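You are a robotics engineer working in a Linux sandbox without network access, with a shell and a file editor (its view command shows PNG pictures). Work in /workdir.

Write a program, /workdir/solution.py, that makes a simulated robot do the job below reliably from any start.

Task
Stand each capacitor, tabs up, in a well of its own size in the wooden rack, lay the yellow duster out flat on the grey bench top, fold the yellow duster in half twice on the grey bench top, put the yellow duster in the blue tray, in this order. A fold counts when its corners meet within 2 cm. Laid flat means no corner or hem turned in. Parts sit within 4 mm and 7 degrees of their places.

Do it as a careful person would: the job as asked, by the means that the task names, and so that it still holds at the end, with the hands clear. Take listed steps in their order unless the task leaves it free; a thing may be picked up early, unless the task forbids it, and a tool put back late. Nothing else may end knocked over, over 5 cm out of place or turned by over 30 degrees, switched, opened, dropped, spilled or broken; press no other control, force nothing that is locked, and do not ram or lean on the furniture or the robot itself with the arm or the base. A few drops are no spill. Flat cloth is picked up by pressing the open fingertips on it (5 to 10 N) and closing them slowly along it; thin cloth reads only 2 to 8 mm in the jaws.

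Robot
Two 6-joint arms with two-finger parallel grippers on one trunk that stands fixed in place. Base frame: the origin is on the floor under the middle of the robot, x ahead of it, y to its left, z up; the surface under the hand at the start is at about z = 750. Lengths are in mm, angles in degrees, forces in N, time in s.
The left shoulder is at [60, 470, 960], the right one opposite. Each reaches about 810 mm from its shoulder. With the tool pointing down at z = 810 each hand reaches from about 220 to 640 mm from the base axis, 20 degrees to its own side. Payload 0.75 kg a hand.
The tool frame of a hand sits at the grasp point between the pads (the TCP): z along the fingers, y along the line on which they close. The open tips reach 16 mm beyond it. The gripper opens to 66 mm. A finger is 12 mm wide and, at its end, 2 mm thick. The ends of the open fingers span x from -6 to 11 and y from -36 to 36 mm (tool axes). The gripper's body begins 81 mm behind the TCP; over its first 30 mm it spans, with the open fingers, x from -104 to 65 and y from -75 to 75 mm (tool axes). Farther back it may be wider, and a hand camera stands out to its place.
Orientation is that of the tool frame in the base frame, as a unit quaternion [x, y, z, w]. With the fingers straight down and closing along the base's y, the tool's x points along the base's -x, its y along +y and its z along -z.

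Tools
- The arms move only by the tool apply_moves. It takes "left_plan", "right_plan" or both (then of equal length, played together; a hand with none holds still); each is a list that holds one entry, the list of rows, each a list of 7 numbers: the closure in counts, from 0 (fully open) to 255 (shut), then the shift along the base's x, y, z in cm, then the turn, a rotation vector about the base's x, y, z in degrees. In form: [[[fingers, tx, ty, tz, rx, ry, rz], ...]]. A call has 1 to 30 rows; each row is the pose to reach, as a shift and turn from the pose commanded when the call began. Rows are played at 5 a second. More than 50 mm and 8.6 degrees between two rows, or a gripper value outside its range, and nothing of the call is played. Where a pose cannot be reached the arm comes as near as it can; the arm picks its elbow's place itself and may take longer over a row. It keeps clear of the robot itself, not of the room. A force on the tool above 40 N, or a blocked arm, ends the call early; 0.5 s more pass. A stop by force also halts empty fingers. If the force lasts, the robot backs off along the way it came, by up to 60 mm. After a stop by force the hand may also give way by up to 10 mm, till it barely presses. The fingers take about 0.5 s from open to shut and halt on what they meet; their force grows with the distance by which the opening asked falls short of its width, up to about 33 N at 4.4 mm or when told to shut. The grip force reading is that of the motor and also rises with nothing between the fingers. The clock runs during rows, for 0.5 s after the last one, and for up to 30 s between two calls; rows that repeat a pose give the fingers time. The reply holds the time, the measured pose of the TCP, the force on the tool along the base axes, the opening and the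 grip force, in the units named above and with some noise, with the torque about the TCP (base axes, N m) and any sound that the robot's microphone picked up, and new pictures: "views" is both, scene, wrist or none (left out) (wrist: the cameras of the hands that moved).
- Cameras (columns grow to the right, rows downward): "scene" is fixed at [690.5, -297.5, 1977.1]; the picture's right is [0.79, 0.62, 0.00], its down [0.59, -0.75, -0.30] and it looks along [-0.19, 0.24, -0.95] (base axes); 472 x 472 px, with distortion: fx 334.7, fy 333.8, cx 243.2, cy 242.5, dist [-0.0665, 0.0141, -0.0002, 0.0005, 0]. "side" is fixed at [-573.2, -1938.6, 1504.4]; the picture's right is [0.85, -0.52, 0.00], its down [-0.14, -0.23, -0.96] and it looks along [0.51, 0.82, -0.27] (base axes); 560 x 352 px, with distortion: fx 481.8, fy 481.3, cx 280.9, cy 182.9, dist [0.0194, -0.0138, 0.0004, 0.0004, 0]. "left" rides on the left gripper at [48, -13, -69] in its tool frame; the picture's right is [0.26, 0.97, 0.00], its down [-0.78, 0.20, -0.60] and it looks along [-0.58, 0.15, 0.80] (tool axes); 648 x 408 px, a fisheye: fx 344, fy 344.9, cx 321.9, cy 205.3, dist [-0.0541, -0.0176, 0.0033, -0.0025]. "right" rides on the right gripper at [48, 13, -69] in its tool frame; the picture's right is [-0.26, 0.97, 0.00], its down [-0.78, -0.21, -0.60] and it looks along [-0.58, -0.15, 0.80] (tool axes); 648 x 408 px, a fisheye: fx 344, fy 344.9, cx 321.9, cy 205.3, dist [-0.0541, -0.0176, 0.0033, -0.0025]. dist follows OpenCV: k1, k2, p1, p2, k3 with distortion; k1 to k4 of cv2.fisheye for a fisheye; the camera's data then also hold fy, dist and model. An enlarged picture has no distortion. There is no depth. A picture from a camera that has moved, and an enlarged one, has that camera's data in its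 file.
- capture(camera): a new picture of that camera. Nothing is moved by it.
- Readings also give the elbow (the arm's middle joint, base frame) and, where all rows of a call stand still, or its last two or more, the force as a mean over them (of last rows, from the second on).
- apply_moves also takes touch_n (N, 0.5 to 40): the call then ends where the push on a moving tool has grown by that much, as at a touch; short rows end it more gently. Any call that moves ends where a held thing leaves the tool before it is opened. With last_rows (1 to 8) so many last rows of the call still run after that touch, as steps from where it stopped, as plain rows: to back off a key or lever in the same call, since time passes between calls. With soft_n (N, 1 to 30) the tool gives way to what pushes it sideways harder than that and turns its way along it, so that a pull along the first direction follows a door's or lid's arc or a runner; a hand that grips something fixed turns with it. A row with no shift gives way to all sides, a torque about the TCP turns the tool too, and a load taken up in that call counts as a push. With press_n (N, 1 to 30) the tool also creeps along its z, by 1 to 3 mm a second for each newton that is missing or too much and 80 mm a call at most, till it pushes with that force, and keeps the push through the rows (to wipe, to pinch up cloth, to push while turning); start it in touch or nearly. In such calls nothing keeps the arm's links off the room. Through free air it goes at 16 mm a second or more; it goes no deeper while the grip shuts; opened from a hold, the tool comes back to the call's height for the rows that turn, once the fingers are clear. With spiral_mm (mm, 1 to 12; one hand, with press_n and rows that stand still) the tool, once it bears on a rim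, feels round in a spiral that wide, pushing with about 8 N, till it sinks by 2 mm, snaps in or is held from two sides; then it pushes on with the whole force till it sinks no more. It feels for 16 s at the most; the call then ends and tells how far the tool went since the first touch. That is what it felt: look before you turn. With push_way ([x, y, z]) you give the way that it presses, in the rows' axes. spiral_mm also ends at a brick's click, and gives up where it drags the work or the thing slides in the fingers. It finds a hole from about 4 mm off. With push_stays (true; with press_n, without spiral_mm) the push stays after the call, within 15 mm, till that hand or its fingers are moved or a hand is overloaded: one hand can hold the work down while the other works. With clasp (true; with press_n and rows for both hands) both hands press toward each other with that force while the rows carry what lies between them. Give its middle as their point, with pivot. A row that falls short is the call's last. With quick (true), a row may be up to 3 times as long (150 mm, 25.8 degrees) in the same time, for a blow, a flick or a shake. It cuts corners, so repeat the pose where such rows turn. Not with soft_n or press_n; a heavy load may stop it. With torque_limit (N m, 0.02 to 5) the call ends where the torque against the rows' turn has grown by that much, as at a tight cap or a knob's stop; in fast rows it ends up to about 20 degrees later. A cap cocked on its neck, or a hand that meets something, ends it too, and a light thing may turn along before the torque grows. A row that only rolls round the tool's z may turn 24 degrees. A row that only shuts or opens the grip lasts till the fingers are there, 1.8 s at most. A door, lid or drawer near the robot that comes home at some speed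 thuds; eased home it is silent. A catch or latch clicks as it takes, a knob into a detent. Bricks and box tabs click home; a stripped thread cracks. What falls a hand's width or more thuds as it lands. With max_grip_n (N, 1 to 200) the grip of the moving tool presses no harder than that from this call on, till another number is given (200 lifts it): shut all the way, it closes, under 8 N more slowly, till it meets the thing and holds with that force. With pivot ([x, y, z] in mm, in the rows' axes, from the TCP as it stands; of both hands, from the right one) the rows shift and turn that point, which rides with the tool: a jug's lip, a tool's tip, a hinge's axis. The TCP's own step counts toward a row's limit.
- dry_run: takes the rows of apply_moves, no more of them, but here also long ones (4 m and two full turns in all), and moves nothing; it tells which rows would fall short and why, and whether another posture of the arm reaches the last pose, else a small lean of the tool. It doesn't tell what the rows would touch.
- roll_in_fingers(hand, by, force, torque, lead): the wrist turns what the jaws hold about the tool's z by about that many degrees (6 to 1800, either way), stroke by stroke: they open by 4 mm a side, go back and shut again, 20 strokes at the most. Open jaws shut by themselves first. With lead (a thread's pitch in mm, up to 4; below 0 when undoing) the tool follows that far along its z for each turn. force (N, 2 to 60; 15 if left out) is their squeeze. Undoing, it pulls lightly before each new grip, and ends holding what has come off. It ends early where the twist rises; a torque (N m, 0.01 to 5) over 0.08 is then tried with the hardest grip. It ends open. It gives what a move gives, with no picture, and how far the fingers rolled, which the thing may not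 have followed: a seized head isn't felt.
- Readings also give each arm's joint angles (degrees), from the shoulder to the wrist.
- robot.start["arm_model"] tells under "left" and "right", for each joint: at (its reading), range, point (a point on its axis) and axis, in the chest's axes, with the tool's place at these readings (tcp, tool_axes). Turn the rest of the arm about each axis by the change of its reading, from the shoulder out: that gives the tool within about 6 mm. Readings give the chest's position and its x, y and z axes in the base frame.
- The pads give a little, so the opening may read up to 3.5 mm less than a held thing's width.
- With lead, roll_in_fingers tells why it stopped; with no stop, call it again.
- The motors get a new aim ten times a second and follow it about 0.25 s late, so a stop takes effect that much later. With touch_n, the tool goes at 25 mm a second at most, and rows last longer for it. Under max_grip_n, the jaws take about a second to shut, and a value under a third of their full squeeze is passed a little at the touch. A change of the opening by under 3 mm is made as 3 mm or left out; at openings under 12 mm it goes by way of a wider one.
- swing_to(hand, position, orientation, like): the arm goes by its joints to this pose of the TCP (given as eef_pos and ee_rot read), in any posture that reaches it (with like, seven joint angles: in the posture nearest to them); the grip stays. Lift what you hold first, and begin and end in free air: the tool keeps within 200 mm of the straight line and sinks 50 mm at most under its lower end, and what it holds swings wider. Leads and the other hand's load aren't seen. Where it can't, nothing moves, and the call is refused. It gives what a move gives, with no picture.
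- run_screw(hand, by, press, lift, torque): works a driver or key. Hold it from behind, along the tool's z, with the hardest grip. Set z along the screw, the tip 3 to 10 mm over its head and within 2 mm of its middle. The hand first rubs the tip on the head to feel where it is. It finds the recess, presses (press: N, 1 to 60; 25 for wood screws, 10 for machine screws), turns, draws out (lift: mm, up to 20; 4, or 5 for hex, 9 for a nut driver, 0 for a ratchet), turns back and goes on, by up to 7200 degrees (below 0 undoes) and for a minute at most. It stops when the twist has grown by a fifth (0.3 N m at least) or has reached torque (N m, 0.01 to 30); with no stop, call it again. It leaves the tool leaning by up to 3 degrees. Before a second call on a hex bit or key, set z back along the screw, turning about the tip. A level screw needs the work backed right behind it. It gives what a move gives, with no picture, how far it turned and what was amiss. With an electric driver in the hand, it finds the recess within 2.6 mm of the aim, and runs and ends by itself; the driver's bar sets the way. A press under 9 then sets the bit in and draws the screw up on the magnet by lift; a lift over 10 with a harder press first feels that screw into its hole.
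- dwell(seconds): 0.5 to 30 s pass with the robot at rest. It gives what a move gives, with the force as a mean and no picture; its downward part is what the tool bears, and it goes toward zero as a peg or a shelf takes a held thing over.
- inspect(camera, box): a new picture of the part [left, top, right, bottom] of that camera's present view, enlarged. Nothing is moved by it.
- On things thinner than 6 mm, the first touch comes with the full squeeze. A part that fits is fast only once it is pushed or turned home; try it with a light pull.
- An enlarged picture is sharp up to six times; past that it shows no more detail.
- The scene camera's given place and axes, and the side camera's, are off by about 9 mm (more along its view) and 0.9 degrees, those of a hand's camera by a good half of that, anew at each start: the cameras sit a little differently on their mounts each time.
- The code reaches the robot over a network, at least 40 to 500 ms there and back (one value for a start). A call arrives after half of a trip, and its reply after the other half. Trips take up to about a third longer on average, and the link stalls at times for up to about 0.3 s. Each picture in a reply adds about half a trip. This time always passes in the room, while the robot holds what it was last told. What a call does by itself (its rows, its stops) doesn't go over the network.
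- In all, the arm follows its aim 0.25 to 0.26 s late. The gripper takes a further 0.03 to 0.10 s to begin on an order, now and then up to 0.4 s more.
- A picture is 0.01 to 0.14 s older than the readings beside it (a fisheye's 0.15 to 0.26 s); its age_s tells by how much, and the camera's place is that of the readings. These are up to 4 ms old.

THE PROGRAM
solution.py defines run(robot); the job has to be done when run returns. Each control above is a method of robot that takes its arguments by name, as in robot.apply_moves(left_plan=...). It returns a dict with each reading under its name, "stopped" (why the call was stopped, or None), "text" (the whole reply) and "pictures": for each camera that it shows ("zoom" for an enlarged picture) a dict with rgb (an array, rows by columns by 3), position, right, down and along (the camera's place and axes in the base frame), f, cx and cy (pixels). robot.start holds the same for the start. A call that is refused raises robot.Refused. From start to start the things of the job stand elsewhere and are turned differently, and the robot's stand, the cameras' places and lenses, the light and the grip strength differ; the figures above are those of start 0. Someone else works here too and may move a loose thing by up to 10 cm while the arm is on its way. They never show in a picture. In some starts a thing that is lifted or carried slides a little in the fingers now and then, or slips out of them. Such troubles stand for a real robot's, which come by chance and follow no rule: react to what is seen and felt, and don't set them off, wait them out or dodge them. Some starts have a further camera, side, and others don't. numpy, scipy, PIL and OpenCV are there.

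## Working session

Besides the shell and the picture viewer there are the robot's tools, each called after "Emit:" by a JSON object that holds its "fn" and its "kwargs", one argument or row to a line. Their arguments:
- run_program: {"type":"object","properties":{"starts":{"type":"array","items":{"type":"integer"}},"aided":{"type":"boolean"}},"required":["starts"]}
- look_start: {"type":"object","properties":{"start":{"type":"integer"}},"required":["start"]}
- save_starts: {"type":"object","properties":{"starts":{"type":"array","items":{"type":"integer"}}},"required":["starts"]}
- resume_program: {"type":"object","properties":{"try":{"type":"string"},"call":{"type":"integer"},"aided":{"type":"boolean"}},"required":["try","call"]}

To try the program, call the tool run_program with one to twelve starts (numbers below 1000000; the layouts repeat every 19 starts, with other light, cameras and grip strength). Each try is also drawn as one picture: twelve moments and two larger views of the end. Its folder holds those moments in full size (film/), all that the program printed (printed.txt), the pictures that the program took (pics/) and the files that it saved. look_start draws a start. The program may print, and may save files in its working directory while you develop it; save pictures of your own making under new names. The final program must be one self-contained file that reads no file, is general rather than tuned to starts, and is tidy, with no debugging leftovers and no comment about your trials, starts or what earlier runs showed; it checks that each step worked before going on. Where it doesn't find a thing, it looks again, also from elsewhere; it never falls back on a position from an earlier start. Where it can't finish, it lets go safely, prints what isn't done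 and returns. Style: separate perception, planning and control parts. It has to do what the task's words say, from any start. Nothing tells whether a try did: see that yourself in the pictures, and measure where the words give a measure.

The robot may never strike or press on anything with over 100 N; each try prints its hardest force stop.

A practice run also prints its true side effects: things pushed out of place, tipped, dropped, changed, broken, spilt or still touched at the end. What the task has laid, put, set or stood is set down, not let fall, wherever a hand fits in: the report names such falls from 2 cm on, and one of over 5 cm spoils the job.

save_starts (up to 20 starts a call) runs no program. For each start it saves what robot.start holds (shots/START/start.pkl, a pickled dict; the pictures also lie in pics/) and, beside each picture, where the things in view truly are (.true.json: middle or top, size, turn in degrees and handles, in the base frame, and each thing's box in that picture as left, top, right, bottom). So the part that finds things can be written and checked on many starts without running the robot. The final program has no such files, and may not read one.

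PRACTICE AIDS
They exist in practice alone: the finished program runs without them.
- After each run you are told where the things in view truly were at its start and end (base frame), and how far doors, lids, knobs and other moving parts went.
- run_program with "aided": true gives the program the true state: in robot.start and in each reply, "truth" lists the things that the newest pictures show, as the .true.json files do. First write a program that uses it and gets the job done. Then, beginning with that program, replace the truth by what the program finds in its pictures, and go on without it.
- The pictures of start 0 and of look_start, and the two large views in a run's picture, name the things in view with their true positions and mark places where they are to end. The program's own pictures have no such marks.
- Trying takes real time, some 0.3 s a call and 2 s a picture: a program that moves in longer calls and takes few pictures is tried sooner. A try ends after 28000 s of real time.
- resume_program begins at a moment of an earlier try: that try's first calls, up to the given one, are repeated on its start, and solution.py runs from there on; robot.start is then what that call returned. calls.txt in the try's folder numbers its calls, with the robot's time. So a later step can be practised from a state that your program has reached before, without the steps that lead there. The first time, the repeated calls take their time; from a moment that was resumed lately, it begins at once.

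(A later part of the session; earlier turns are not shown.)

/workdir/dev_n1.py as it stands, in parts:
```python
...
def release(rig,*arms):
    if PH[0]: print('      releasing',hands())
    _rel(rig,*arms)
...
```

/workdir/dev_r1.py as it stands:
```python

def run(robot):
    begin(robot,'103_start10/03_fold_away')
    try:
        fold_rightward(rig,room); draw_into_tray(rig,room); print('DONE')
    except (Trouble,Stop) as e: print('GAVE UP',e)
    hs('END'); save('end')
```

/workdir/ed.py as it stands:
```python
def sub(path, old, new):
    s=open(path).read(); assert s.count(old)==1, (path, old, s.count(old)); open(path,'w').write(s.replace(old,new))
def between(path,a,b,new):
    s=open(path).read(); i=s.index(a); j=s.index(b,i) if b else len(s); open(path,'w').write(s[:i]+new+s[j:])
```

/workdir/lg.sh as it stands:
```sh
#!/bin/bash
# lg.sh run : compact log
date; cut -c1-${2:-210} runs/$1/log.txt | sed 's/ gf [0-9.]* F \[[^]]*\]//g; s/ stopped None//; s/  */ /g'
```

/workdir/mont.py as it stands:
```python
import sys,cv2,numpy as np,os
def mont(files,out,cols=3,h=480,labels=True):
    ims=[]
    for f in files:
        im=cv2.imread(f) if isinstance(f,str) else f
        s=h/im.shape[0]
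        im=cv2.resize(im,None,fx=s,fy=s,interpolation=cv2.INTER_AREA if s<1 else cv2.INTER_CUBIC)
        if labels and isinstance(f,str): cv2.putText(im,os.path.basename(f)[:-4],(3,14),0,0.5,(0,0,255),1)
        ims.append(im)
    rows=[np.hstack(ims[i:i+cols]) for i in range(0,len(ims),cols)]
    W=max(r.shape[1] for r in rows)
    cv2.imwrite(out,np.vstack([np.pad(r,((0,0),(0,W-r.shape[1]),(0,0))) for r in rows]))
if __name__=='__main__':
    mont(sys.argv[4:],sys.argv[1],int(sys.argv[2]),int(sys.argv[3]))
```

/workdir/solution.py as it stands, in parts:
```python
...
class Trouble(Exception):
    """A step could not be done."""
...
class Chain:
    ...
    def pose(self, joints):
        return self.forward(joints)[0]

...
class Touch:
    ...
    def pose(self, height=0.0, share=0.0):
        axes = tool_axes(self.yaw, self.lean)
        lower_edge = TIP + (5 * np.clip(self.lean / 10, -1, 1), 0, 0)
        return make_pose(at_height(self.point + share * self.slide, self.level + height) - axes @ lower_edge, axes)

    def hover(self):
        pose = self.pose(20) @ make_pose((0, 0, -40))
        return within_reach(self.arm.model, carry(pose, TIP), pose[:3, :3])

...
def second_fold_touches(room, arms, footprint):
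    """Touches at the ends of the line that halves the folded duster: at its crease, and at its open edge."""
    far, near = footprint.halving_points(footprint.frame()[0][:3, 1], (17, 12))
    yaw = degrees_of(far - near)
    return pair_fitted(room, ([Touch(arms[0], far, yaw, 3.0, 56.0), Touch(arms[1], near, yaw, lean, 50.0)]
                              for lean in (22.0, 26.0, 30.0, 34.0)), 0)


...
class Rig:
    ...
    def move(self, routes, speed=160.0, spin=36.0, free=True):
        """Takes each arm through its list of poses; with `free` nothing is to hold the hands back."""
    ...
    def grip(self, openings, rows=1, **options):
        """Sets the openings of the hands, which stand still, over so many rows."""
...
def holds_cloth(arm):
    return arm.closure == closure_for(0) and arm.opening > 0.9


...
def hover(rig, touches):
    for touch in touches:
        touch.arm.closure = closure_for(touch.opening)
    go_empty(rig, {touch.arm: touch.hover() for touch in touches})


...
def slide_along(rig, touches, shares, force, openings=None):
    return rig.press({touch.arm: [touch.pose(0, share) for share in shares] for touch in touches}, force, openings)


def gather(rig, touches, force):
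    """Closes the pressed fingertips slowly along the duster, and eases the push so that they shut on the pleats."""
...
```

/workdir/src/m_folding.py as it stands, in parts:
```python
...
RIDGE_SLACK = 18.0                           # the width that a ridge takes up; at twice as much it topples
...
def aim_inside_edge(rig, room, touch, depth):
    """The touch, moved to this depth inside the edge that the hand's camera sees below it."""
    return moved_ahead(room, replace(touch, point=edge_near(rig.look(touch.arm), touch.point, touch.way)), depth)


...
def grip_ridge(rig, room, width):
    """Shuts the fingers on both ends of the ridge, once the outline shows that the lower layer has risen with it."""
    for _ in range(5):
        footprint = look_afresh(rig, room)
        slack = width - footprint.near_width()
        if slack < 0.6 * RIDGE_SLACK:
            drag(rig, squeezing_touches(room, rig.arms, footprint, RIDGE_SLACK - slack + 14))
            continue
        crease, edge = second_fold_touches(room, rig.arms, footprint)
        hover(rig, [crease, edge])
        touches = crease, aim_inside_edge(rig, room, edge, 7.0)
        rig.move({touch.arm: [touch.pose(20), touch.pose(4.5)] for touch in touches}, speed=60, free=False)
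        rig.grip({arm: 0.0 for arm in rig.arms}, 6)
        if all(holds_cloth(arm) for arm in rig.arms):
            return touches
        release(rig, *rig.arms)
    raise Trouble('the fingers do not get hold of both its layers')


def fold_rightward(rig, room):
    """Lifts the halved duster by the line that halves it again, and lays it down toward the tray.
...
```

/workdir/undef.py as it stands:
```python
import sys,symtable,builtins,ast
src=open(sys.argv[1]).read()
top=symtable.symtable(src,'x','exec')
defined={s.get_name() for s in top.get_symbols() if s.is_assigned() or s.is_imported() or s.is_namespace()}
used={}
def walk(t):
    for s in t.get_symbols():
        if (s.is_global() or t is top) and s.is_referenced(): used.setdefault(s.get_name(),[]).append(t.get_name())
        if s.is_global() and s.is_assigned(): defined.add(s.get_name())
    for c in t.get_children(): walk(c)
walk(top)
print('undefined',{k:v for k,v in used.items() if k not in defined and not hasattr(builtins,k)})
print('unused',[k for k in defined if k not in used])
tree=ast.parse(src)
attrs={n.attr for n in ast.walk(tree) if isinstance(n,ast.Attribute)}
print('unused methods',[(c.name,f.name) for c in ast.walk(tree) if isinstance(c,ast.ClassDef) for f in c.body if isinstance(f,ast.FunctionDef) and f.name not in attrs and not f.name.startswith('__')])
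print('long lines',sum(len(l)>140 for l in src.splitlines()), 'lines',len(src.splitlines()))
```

View /workdir/v/a.png

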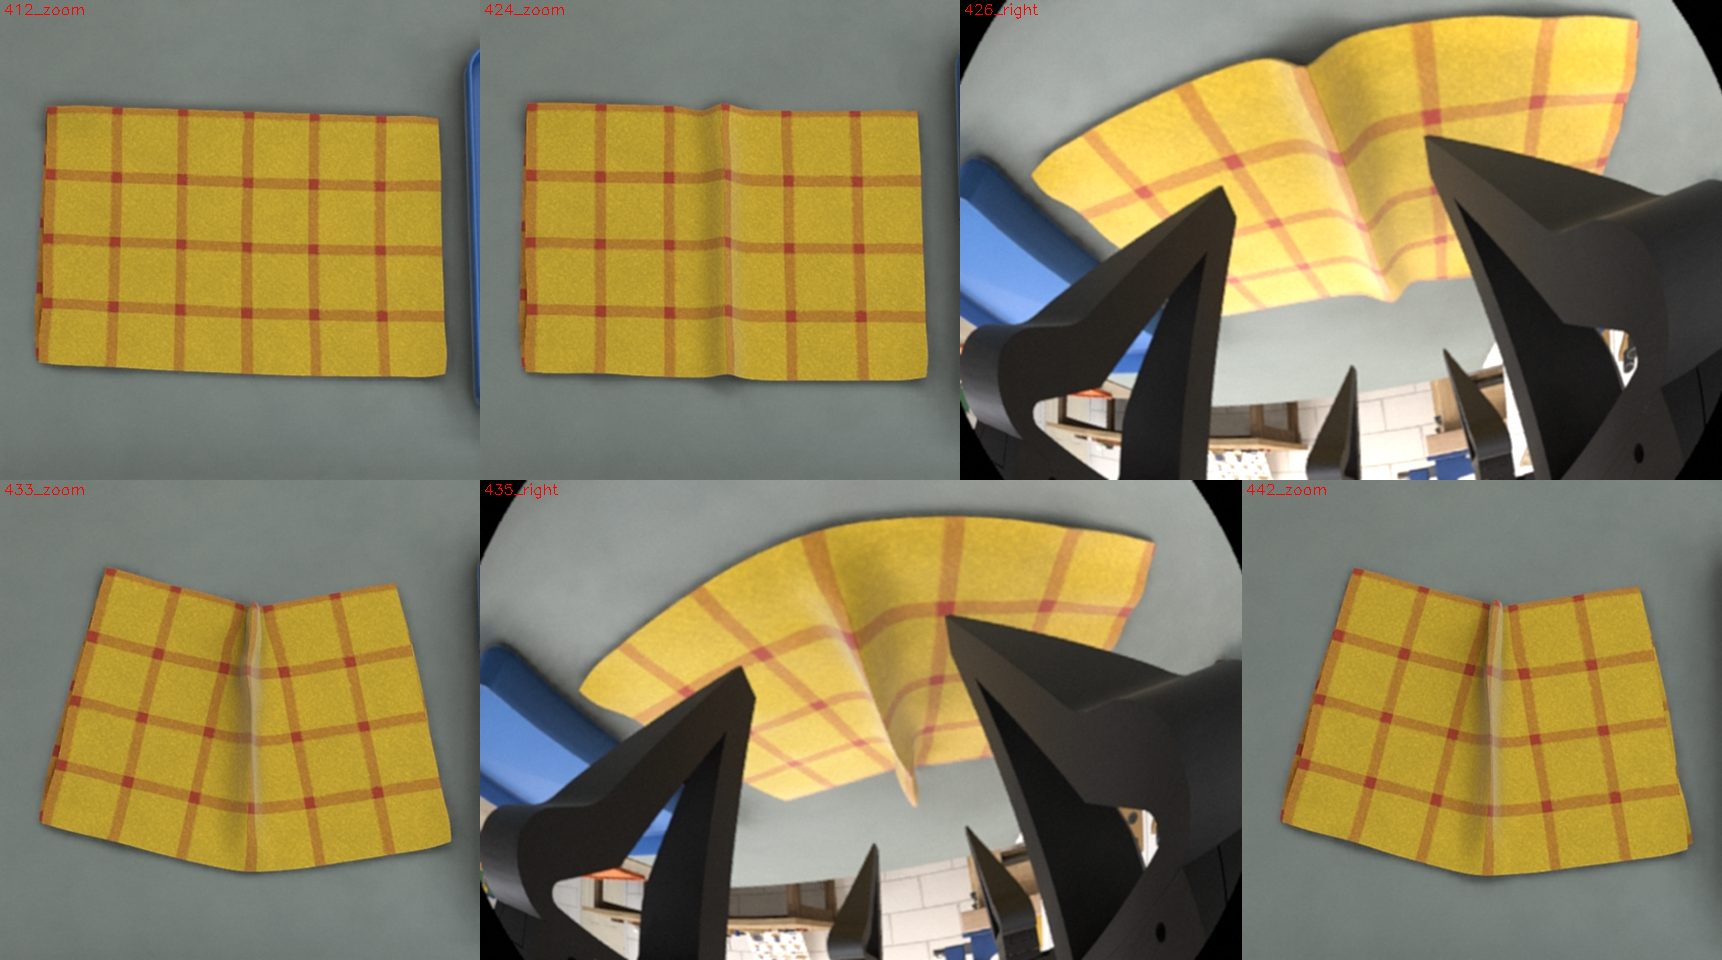

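```bash
cd /workdir && python3 - <<'E'
from ed import *
between('src/m_folding.py','        crease, edge = second_fold_touches','    raise Trouble(\'the fingers do not get hold','''        crease, edge = second_fold_touches(room, rig.arms, footprint)
        crease.opening -= slack
        hover(rig, [crease, edge])
        touches = crease, aim_inside_edge(rig, room, edge, 10.0)
        rig.move({touch.arm: [touch.pose(20), touch.pose(4.5)] for touch in touches}, speed=60, free=False)
        slide_along(rig, [crease], [0] * 3, 4)
        rig.grip({edge.arm: 0.0}, 6)
        if holds_cloth(edge.arm):            # this end comes first, as a pinch at the crease would draw it away
            gather(rig, [crease], 8)
            return touches
        release(rig, *rig.arms)
''')
sub('src/m_folding.py','crease.opening -= slack','crease.opening -= min(slack, RIDGE_SLACK)')
E
python3 build.py dev_m0.py dev_n1.py dev_r1.py; python3 undef.py solution.py
```

```text
undefined {}
unused ['_hc', '_U', 'run', 'P']
unused methods [('_P', 'reducer_override')]
long lines 11 lines 3240
```

Emit:
{"fn": "resume_program", "kwargs": {
  "try": "103_start10",
  "call": 360,
  "aided": true
}}

```text
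start 10: the program ran to its end; ended at 736 s after 53 calls; force stops 0; side effects: none; picture: runs/113_start10/film.png
truly, at the start (base frame, mm): wooden capacitor rack middle [543.0, 396.0, 764.0], turned -104.0 degrees; blue capacitor middle [366.0, 269.0, 782.0], turned -74.0 degrees; blue capacitor middle [428.0, 604.0, 782.0], turned -96.0 degrees; white capacitor middle [337.0, 369.0, 785.0], turned -73.0 degrees; white capacitor middle [274.0, 465.0, 785.0], turned -102.0 degrees; silver capacitor middle [297.0, 543.0, 789.0], turned -63.0 degrees; silver capacitor middle [408.0, 390.0, 789.0], turned -90.0 degrees; black capacitor middle [343.0, 469.0, 793.0], turned -111.0 degrees; black capacitor middle [289.0, 273.0, 793.0], turned -110.0 degrees; yellow duster middle [381.0, 66.0, 768.0], its own corners [[467.0, 90.0, 751.0], [519.0, 37.0, 763.0], [248.0, 75.0, 752.0], [349.0, 164.0, 751.0]], 26% lying open; grey bench top top [550.0, 115.0, 750.0], turned 90.0 degrees; duster tray top [400.0, -250.0, 754.0], turned -90.0 degrees; blue tray middle [400.0, -250.0, 765.0], turned -90.0 degrees
truly, at the end (base frame, mm): wooden capacitor rack middle [544.0, 397.0, 764.0], turned -104.0 degrees; blue capacitor middle [600.0, 474.0, 790.0], turned -54.0 degrees; blue capacitor middle [544.0, 488.0, 790.0], turned 35.0 degrees; white capacitor middle [588.0, 421.0, 793.0], turned -73.0 degrees; white capacitor middle [531.0, 435.0, 793.0], turned -103.0 degrees; silver capacitor middle [516.0, 379.0, 797.0], turned -84.0 degrees; silver capacitor middle [573.0, 365.0, 797.0], turned -90.0 degrees; black capacitor middle [557.0, 305.0, 801.0], turned -121.0 degrees; black capacitor middle [501.0, 319.0, 801.0], turned -100.0 degrees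; yellow duster middle [392.0, -247.0, 765.0], its own corners [[308.0, -171.0, 756.0], [318.0, -176.0, 755.0], [312.0, -207.0, 755.0], [307.0, -184.0, 758.0]], 22% lying open; grey bench top top [550.0, 115.0, 750.0], turned 90.0 degrees; duster tray top [400.0, -250.0, 754.0], turned -90.0 degrees; blue tray middle [400.0, -250.0, 765.0], turned -90.0 degrees; wire brush middle [330.0, -750.0, 770.0], turned 160.0 degrees
```

```bash
cd /workdir && ./lg.sh 113_start10 260; ls runs/113_start10 runs/113_start10/pics | grep -v json
```

```text
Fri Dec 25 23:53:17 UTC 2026
 follow_furniture call 362 t 634.5 ([400, -248], [541, 400])
 look_at_duster call 363 t 634.5 area 60.1 frame [202, 303] [291, -117]/0.95/3 [489, -114]/0.85/1 [493, 180]/0.84/1 [295, 183]/0.73/2 truth [[300, 185, 751], [294, -108, 751], [291, -112, 759], [296, 182, 752]] spread 297
 lies_halved call 363 t 634.5 True
 second_fold_touches call 363 t 634.5 ['left [474, 32] yaw -0 lean 12', 'right [303, 34] yaw -0 lean 22']
 drift [ 3. 1. 0.] cost 0.008
 drift [ 1. 0. 0.] cost 0.005
 aim call 366 t 639.8 (True, ['left [477, 33] yaw -0 lean 12', 'right [304, 34] yaw -0 lean 22'])
 near_width 301.0
 raise_ridge call 372 t 651.3 width 301.0 L[472, 32, 800] 36.3 R[297, 33, 800] 32.6
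 follow_furniture call 374 t 655.8 ([400, -248], [541, 400])
 look_at_duster call 375 t 655.8 area 56.9 frame [203, 286] [291, -110]/0.94/3 [488, -108]/0.90/1 [490, 174]/0.81/1 [291, 173]/0.73/3 truth [[296, 175, 751], [293, -103, 751], [291, -106, 759], [292, 172, 752]] spread 281
 near_width 285.0
 second_fold_touches call 375 t 655.8 ['left [473, 34] yaw 1 lean 12', 'right [304, 32] yaw 1 lean 22']
 aim_inside_edge call 377 t 661.5 ('right [304, 32] yaw 1 lean 22', 'right [301, 32] yaw 1 lean 22')
 gathered L[479, 32, 759] 2.6 R[306, 33, 760] 3.7
 grip_ridge call 383 t 677.5 L[479, 32, 759] 2.6 R[306, 33, 760] 3.7
 # fold_rightward x [291, 294, 287, 285] y [169, 151, 142, 168] z [772, 769, 775, 784] spread 28 2.6 3.3 top 
 # fold_rightward x [294, 300, 294, 287] y [135, 129, 118, 130] z [751, 751, 751, 753] spread 17 2.6 3.3 top 
 releasing L[472, 2, 767] 2.6 R[303, 1, 770] 3.3
 release call 391 t 690.6 
STATE 01_fold_rightward call 391 t 690.6 real 103
 follow_furniture call 393 t 695.3 ([400, -248], [541, 400])
 look_at_duster call 394 t 695.3 area 30.2 frame [204, 154] [286, -18]/0.79/2 [480, 132]/0.62/1 [485, -8]/0.61/1 [286, 132]/0.59/4 truth [[294, 136, 751], [300, 129, 751], [294, 118, 751], [287, 131, 752]] spread 18
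 lies_quartered call 394 t 695.3 True
 crease_touch call 394 t 695.3 right [386, -16] yaw 90 lean 12
 aim_inside_edge call 396 t 700.6 ('right [386, -16] yaw 90 lean 12', 'right [386, -8] yaw 90 lean 12')
 gathered L[258, 500, 1024] 29.6 R[389, 1, 759] 3.0
 pinch_up call 402 t 717.3 L[258, 500, 1024] 29.6 R[387, -3, 763] 3.0
 # draw_into_tray x [308, 318, 313, 308] y [-173, -178, -209, -186] z [756, 755, 755, 758] spread 36 29.6 3.0 top 
 open_pleats call 409 t 730.5 L[258, 500, 1024] 29.6 R[401, -305, 802] 53.6
 follow_furniture call 411 t 735.4 ([400, -248], [541, 400])
 look_at_duster call 412 t 735.4 area 24.3 frame [177, 155] [483, -183]/0.49/1 [307, -171]/0.40/1 [470, -319]/0.33/3 truth [[307, -169, 756], [317, -174, 755], [312, -205, 755], [306, -182, 758]] spread 36
 lies_quartered call 412 t 735.4 False
 draw_into_tray TROUBLE it has come unfolded call 412 t 735.4
GAVE UP it has come unfolded
 # END x [307, 317, 312, 306] y [-169, -174, -205, -182] z [756, 755, 755, 758] spread 36 29.6 53.6 top 
STATE end call 413 t 735.4 real 215
runs/113_start10:
01_fold_rightward.pkl
calls.txt
end.pkl
film
film.png
log.txt
pics
printed.txt
solution.py
z0384_grip_ridge.png

runs/113_start10/pics:
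411_scene.png
412_zoom.png
414_left.png
415_right.png
423_scene.png
424_zoom.png
426_right.png
433_zoom.png
436_scene.png
438_scene.png
442_scene.png
443_zoom.png
445_right.png
453_scene.png
460_scene.png
461_zoom.png
462_scene.png
```

```bash
cd /workdir && P=runs/113_start10/pics; python3 mont.py v/a.png 3 500 runs/113_start10/z0384_grip_ridge.png $P/443_zoom.png $P/445_right.png $P/453_scene.png $P/461_zoom.png runs/113_start10/film/*11*; ls runs/113_start10/film
```

```text
00_628s.png
01_635s.png
02_656s.png
03_656s.png
04_684s.png
05_688s.png
06_695s.png
07_722s.png
08_735s.png
09_735s.png
10_736s.png
11_736s.png
```

View /workdir/v/a.png

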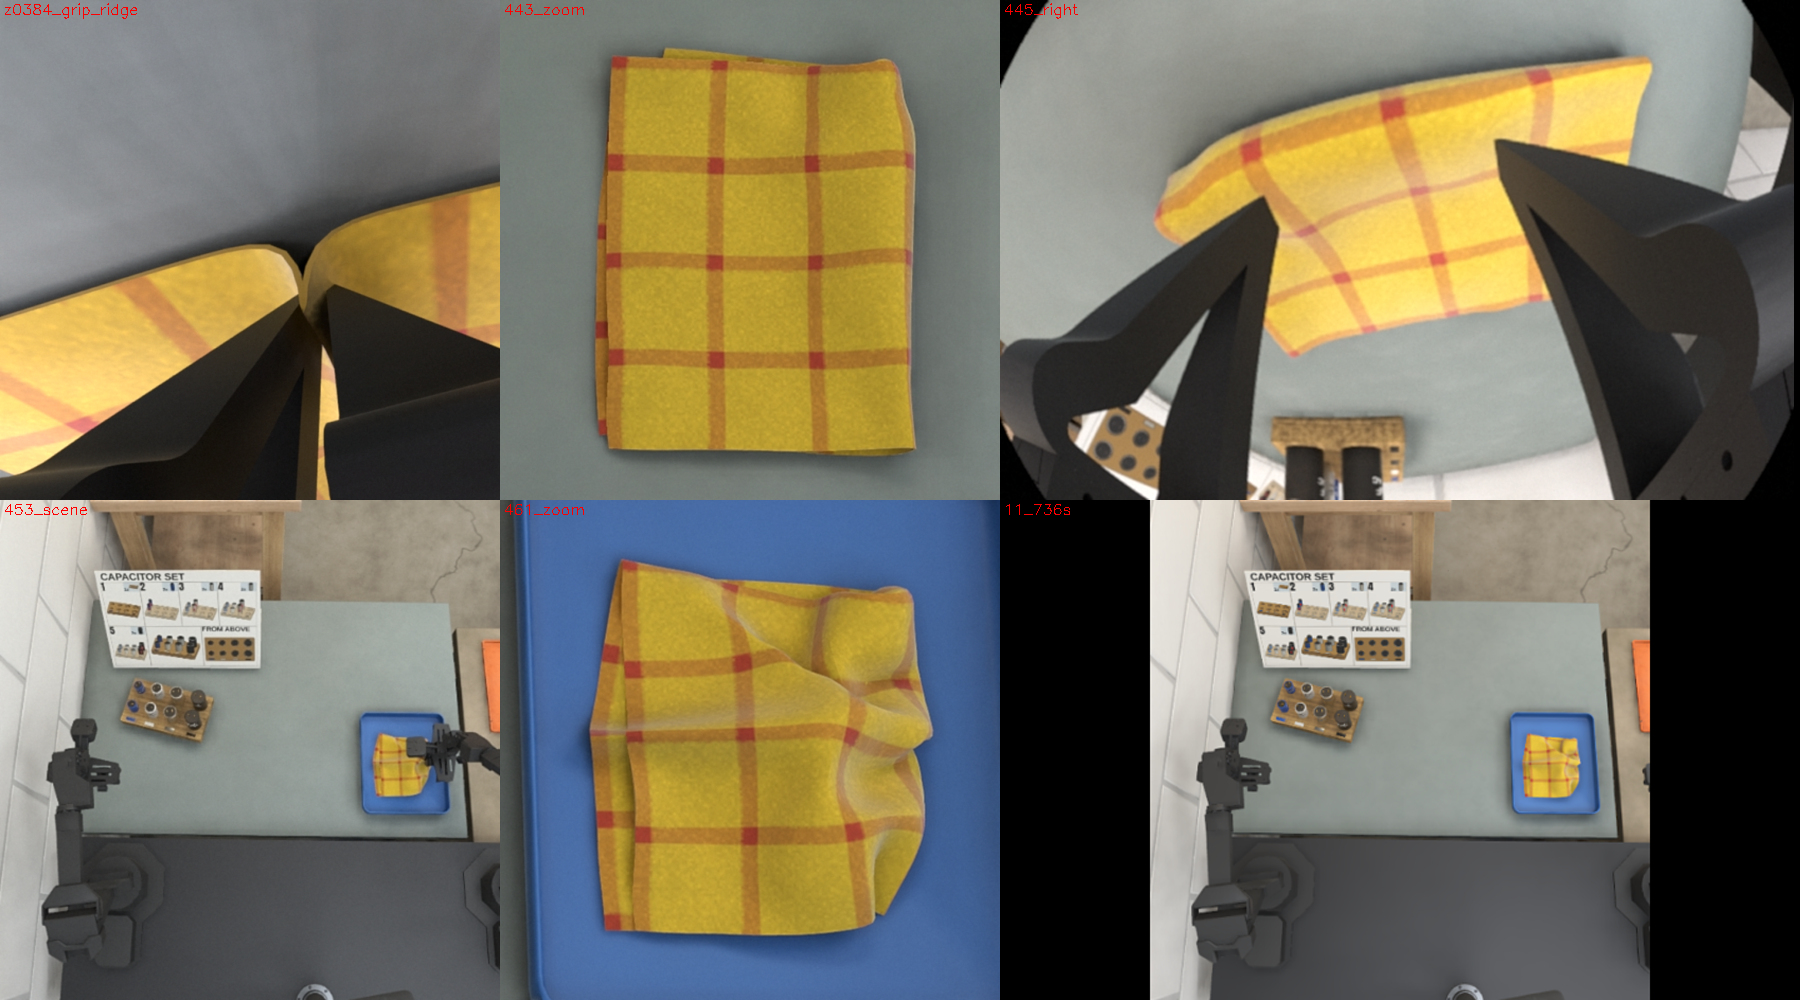

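```bash
cd /workdir; cat dev_q0.py; ls runs/111_start10
```

```text
def ticket():
    f='/workdir/ticket'; k=int(open(f).read()); open(f,'w').write(str(k+1)); return k
def N(): return SPY.before+len(SPY.log)
def zoom(a,tag='',r=30):
    v=rig.look(a,carry(a.pose,TIP)+r*box_corners(np.array([2.,2]))+5*UP+(-8,0,0)); save_view(v,f'z{N():04d}_{tag}.png')
def spot(a,p,tag,r=40):
    v=rig.look(a,p+r*box_corners(np.array([2.,2]))); save_view(v,f'z{N():04d}_{tag}.png')
def over(tag):
    v=rig.overview(np.array([410,40,760])+circle(200,8)[0]); save_view(v,f'z{N():04d}_{tag}.png')
after('carry_duster',lambda n,r,a:hs(n))
def squeeze_touches(fp,by,ahead,at=0.,out=130.):
    pose,size=fp.frame()
    return pair_fitted(room,([Touch(a,carry(pose,np.array([at,a.sign*out,0.])),np.degrees(yaw_of(pose))-yaw*a.sign,lean,56.,pose[:3,:3]@(ahead,-a.sign*by/2,0)) for a in rig.arms]
        for yaw,lean in ((90,24.),(45,24.),(20,20.))),0)
arch.pkl
calls.txt
film
film.png
folded2.pkl
log.txt
pics
printed.txt
seeded.pkl
solution.py
z0371_seed.png
z0376_seed.png
z0387_arch.png
z0391_front.png
z0393_low.png
z0395_shut.png
z0400_hang.png
z0406_end.png
```

```bash
cd /workdir && python3 mont.py v/a.png 3 600 runs/111_start10/z0406_end.png runs/111_start10/z0400_hang.png runs/113_start10/pics/436_scene.png
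```

```text
(no output)
```

View /workdir/v/a.png

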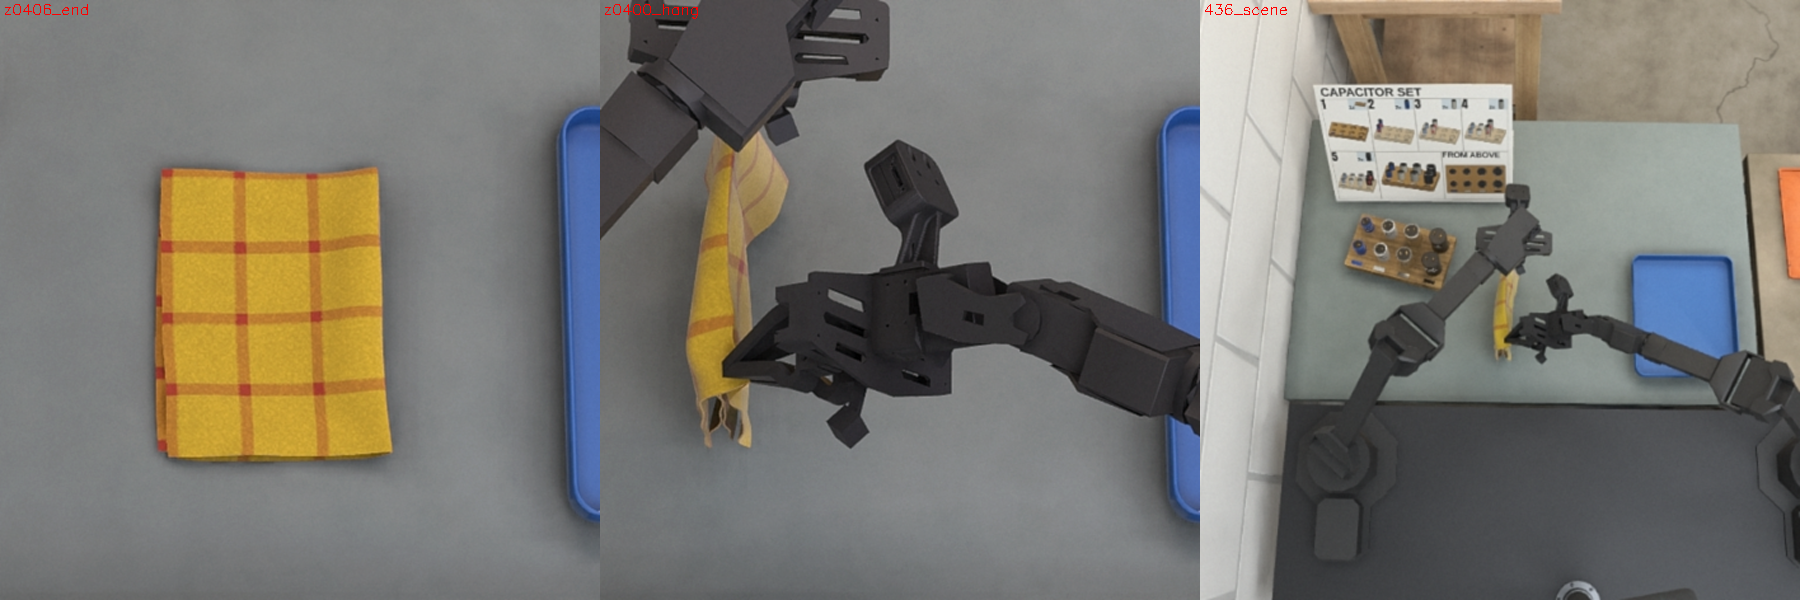

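```bash
cd /workdir && grep -l -E "\-3[0-9][0-9]" runs/0[3-9]*/log.txt | head -40; grep -n -i -E "tray|transfer" dev_k*.py dev_m*.py dev_p*.py | cut -c1-260 | head -40
```

```text
runs/042_start13/log.txt
runs/046_start13/log.txt
runs/047_start13/log.txt
runs/059_start13/log.txt
runs/066_start13/log.txt
runs/096_start13/log.txt
dev_k0.py:11:        rig.overview(); rk=SPY.truth['wooden capacitor rack']; tr=SPY.truth['blue tray']
dev_k0.py:12:        a=np.array(rk['centre'][:2])-tr['centre'][:2]; b=room.rack[:2,3]-room.tray[:2,3]
dev_k21.py:25:    one([(X,-190,945),(X,-190,757+Ln)]); state('in tray'); r=Ln-23
dev_k21.py:33:    one([arc(a,-1,-135,r) for a in (45,60,75,90)]+[(X,-320,770)]); state('tray'); corners('tray',centre=(440,-250),rad=150)
dev_m0.py:8:        rig.overview(); rk=SPY.truth['wooden capacitor rack']; tr=SPY.truth['blue tray']
dev_m0.py:9:        a=np.array(rk['centre'][:2])-tr['centre'][:2]; b=room.rack[:2,3]-room.tray[:2,3]
dev_m0.py:25:  aim=lambda r,a:(r,[tstr(t) for t in a[1]]),follow_furniture=lambda r,a:(I(a[1].tray[:2,3]),I(a[1].rack[:2,3])))
dev_m10.py:15:        C0[0]=tc(True); hs('START'); draw_into_tray(rig,room); hs('END')
dev_m2.py:11:    draw_into_tray(rig,room); stand_back(rig); hs('tray'); look_at_duster(rig,room)
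dev_m7.py:23:    try: draw_into_tray(rig,room)
dev_m8.py:20:        if spread(tc())<45: draw_into_tray(rig,room); hs('END')
dev_m9.py:35:        if spread(tc())<45: C0[0]=tc(); draw_into_tray(rig,room); hs('END')
dev_p1.py:11:        m,lean,y1,y2=plan_transfer(room,L.model,c,w); print('==',k.name,c.foot,'merit %.1f'%m,lean,y1,y2,'%.1fs'%(time.time()-t),spy.t)
```

```bash
cd /workdir && for s in 5 10 14 16; do echo == $s; grep -A14 "lies_quartered" runs/103_start$s/log.txt | cut -c1-250 | sed 's/  */ /g' | grep -E "truth|#|gathered|pinch" ; done
```

```text
== 5
 gathered L[258, 500, 1028] 29.9 R[417, -10, 760] 2.1
 pinch_up call 438 t 914.9 L[258, 500, 1028] 29.9 R[415, -13, 768] 2.1
 # draw_into_tray x [307, 313, 293, 297] y [-139, -136, -201, -167] z [756, 755, 758, 755] spread 68 29.9 2.1 top 
 look_at_duster call 448 t 934.8 area 30.1 frame [190, 182] [303, -312]/0.59/2 [483, -295]/0.49/5 truth [[307, -135, 756], [314, -132, 755], [289, -196, 758], [295, -159, 755]] spread 68
 # END x [307, 314, 289, 295] y [-135, -132, -196, -159] z [756, 755, 758, 755] spread 68 29.9 53.8 top 
== 10
 # END x [428, 419, 297, 374] y [152, 76, 74, 155] z [758, 751, 751, 751] spread 152 29.6 30.3 top 
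== 14
 gathered L[258, 499, 1027] 29.5 R[417, -11, 765] 3.2
 pinch_up call 416 t 807.0 L[258, 499, 1027] 29.5 R[407, -18, 759] 3.2
 # draw_into_tray x [342, 403, 417, 429] y [-210, -167, -142, -140] z [757, 756, 755, 772] spread 113 29.5 3.2 top 
 look_at_duster call 426 t 826.1 area 28.1 frame [201, 184] [338, -202]/0.77/2 [533, -322]/0.33/1 [542, -180]/0.13/1 [360, -301]/0.03/0 truth [[337, -202, 756], [404, -165, 755], [417, -141, 755], [428, -140, 770]] spread 111
 # END x [337, 404, 417, 428] y [-202, -165, -141, -140] z [756, 755, 755, 770] spread 111 29.5 54.0 top 
== 16
 gathered L[258, 500, 1026] 29.8 R[430, 7, 757] 2.9
 pinch_up call 449 t 756.3 L[258, 500, 1026] 29.8 R[429, 5, 766] 2.9
 # draw_into_tray x [351, 390, 419, 447] y [-150, -156, -126, -83] z [755, 768, 751, 751] spread 117 29.8 2.9 top 
 look_at_duster call 459 t 774.3 area 31.4 frame [187, 232] [448, -80]/0.61/1 [323, -147]/0.48/1 [304, -255]/0.45/1 [463, -300]/0.31/2 truth [[358, -143, 755], [395, -156, 768], [420, -126, 751], [445, -85, 751]] spread 104
 # END x [358, 395, 420, 445] y [-143, -156, -126, -85] z [755, 768, 751, 751] spread 104 29.8 54.5 top 
```

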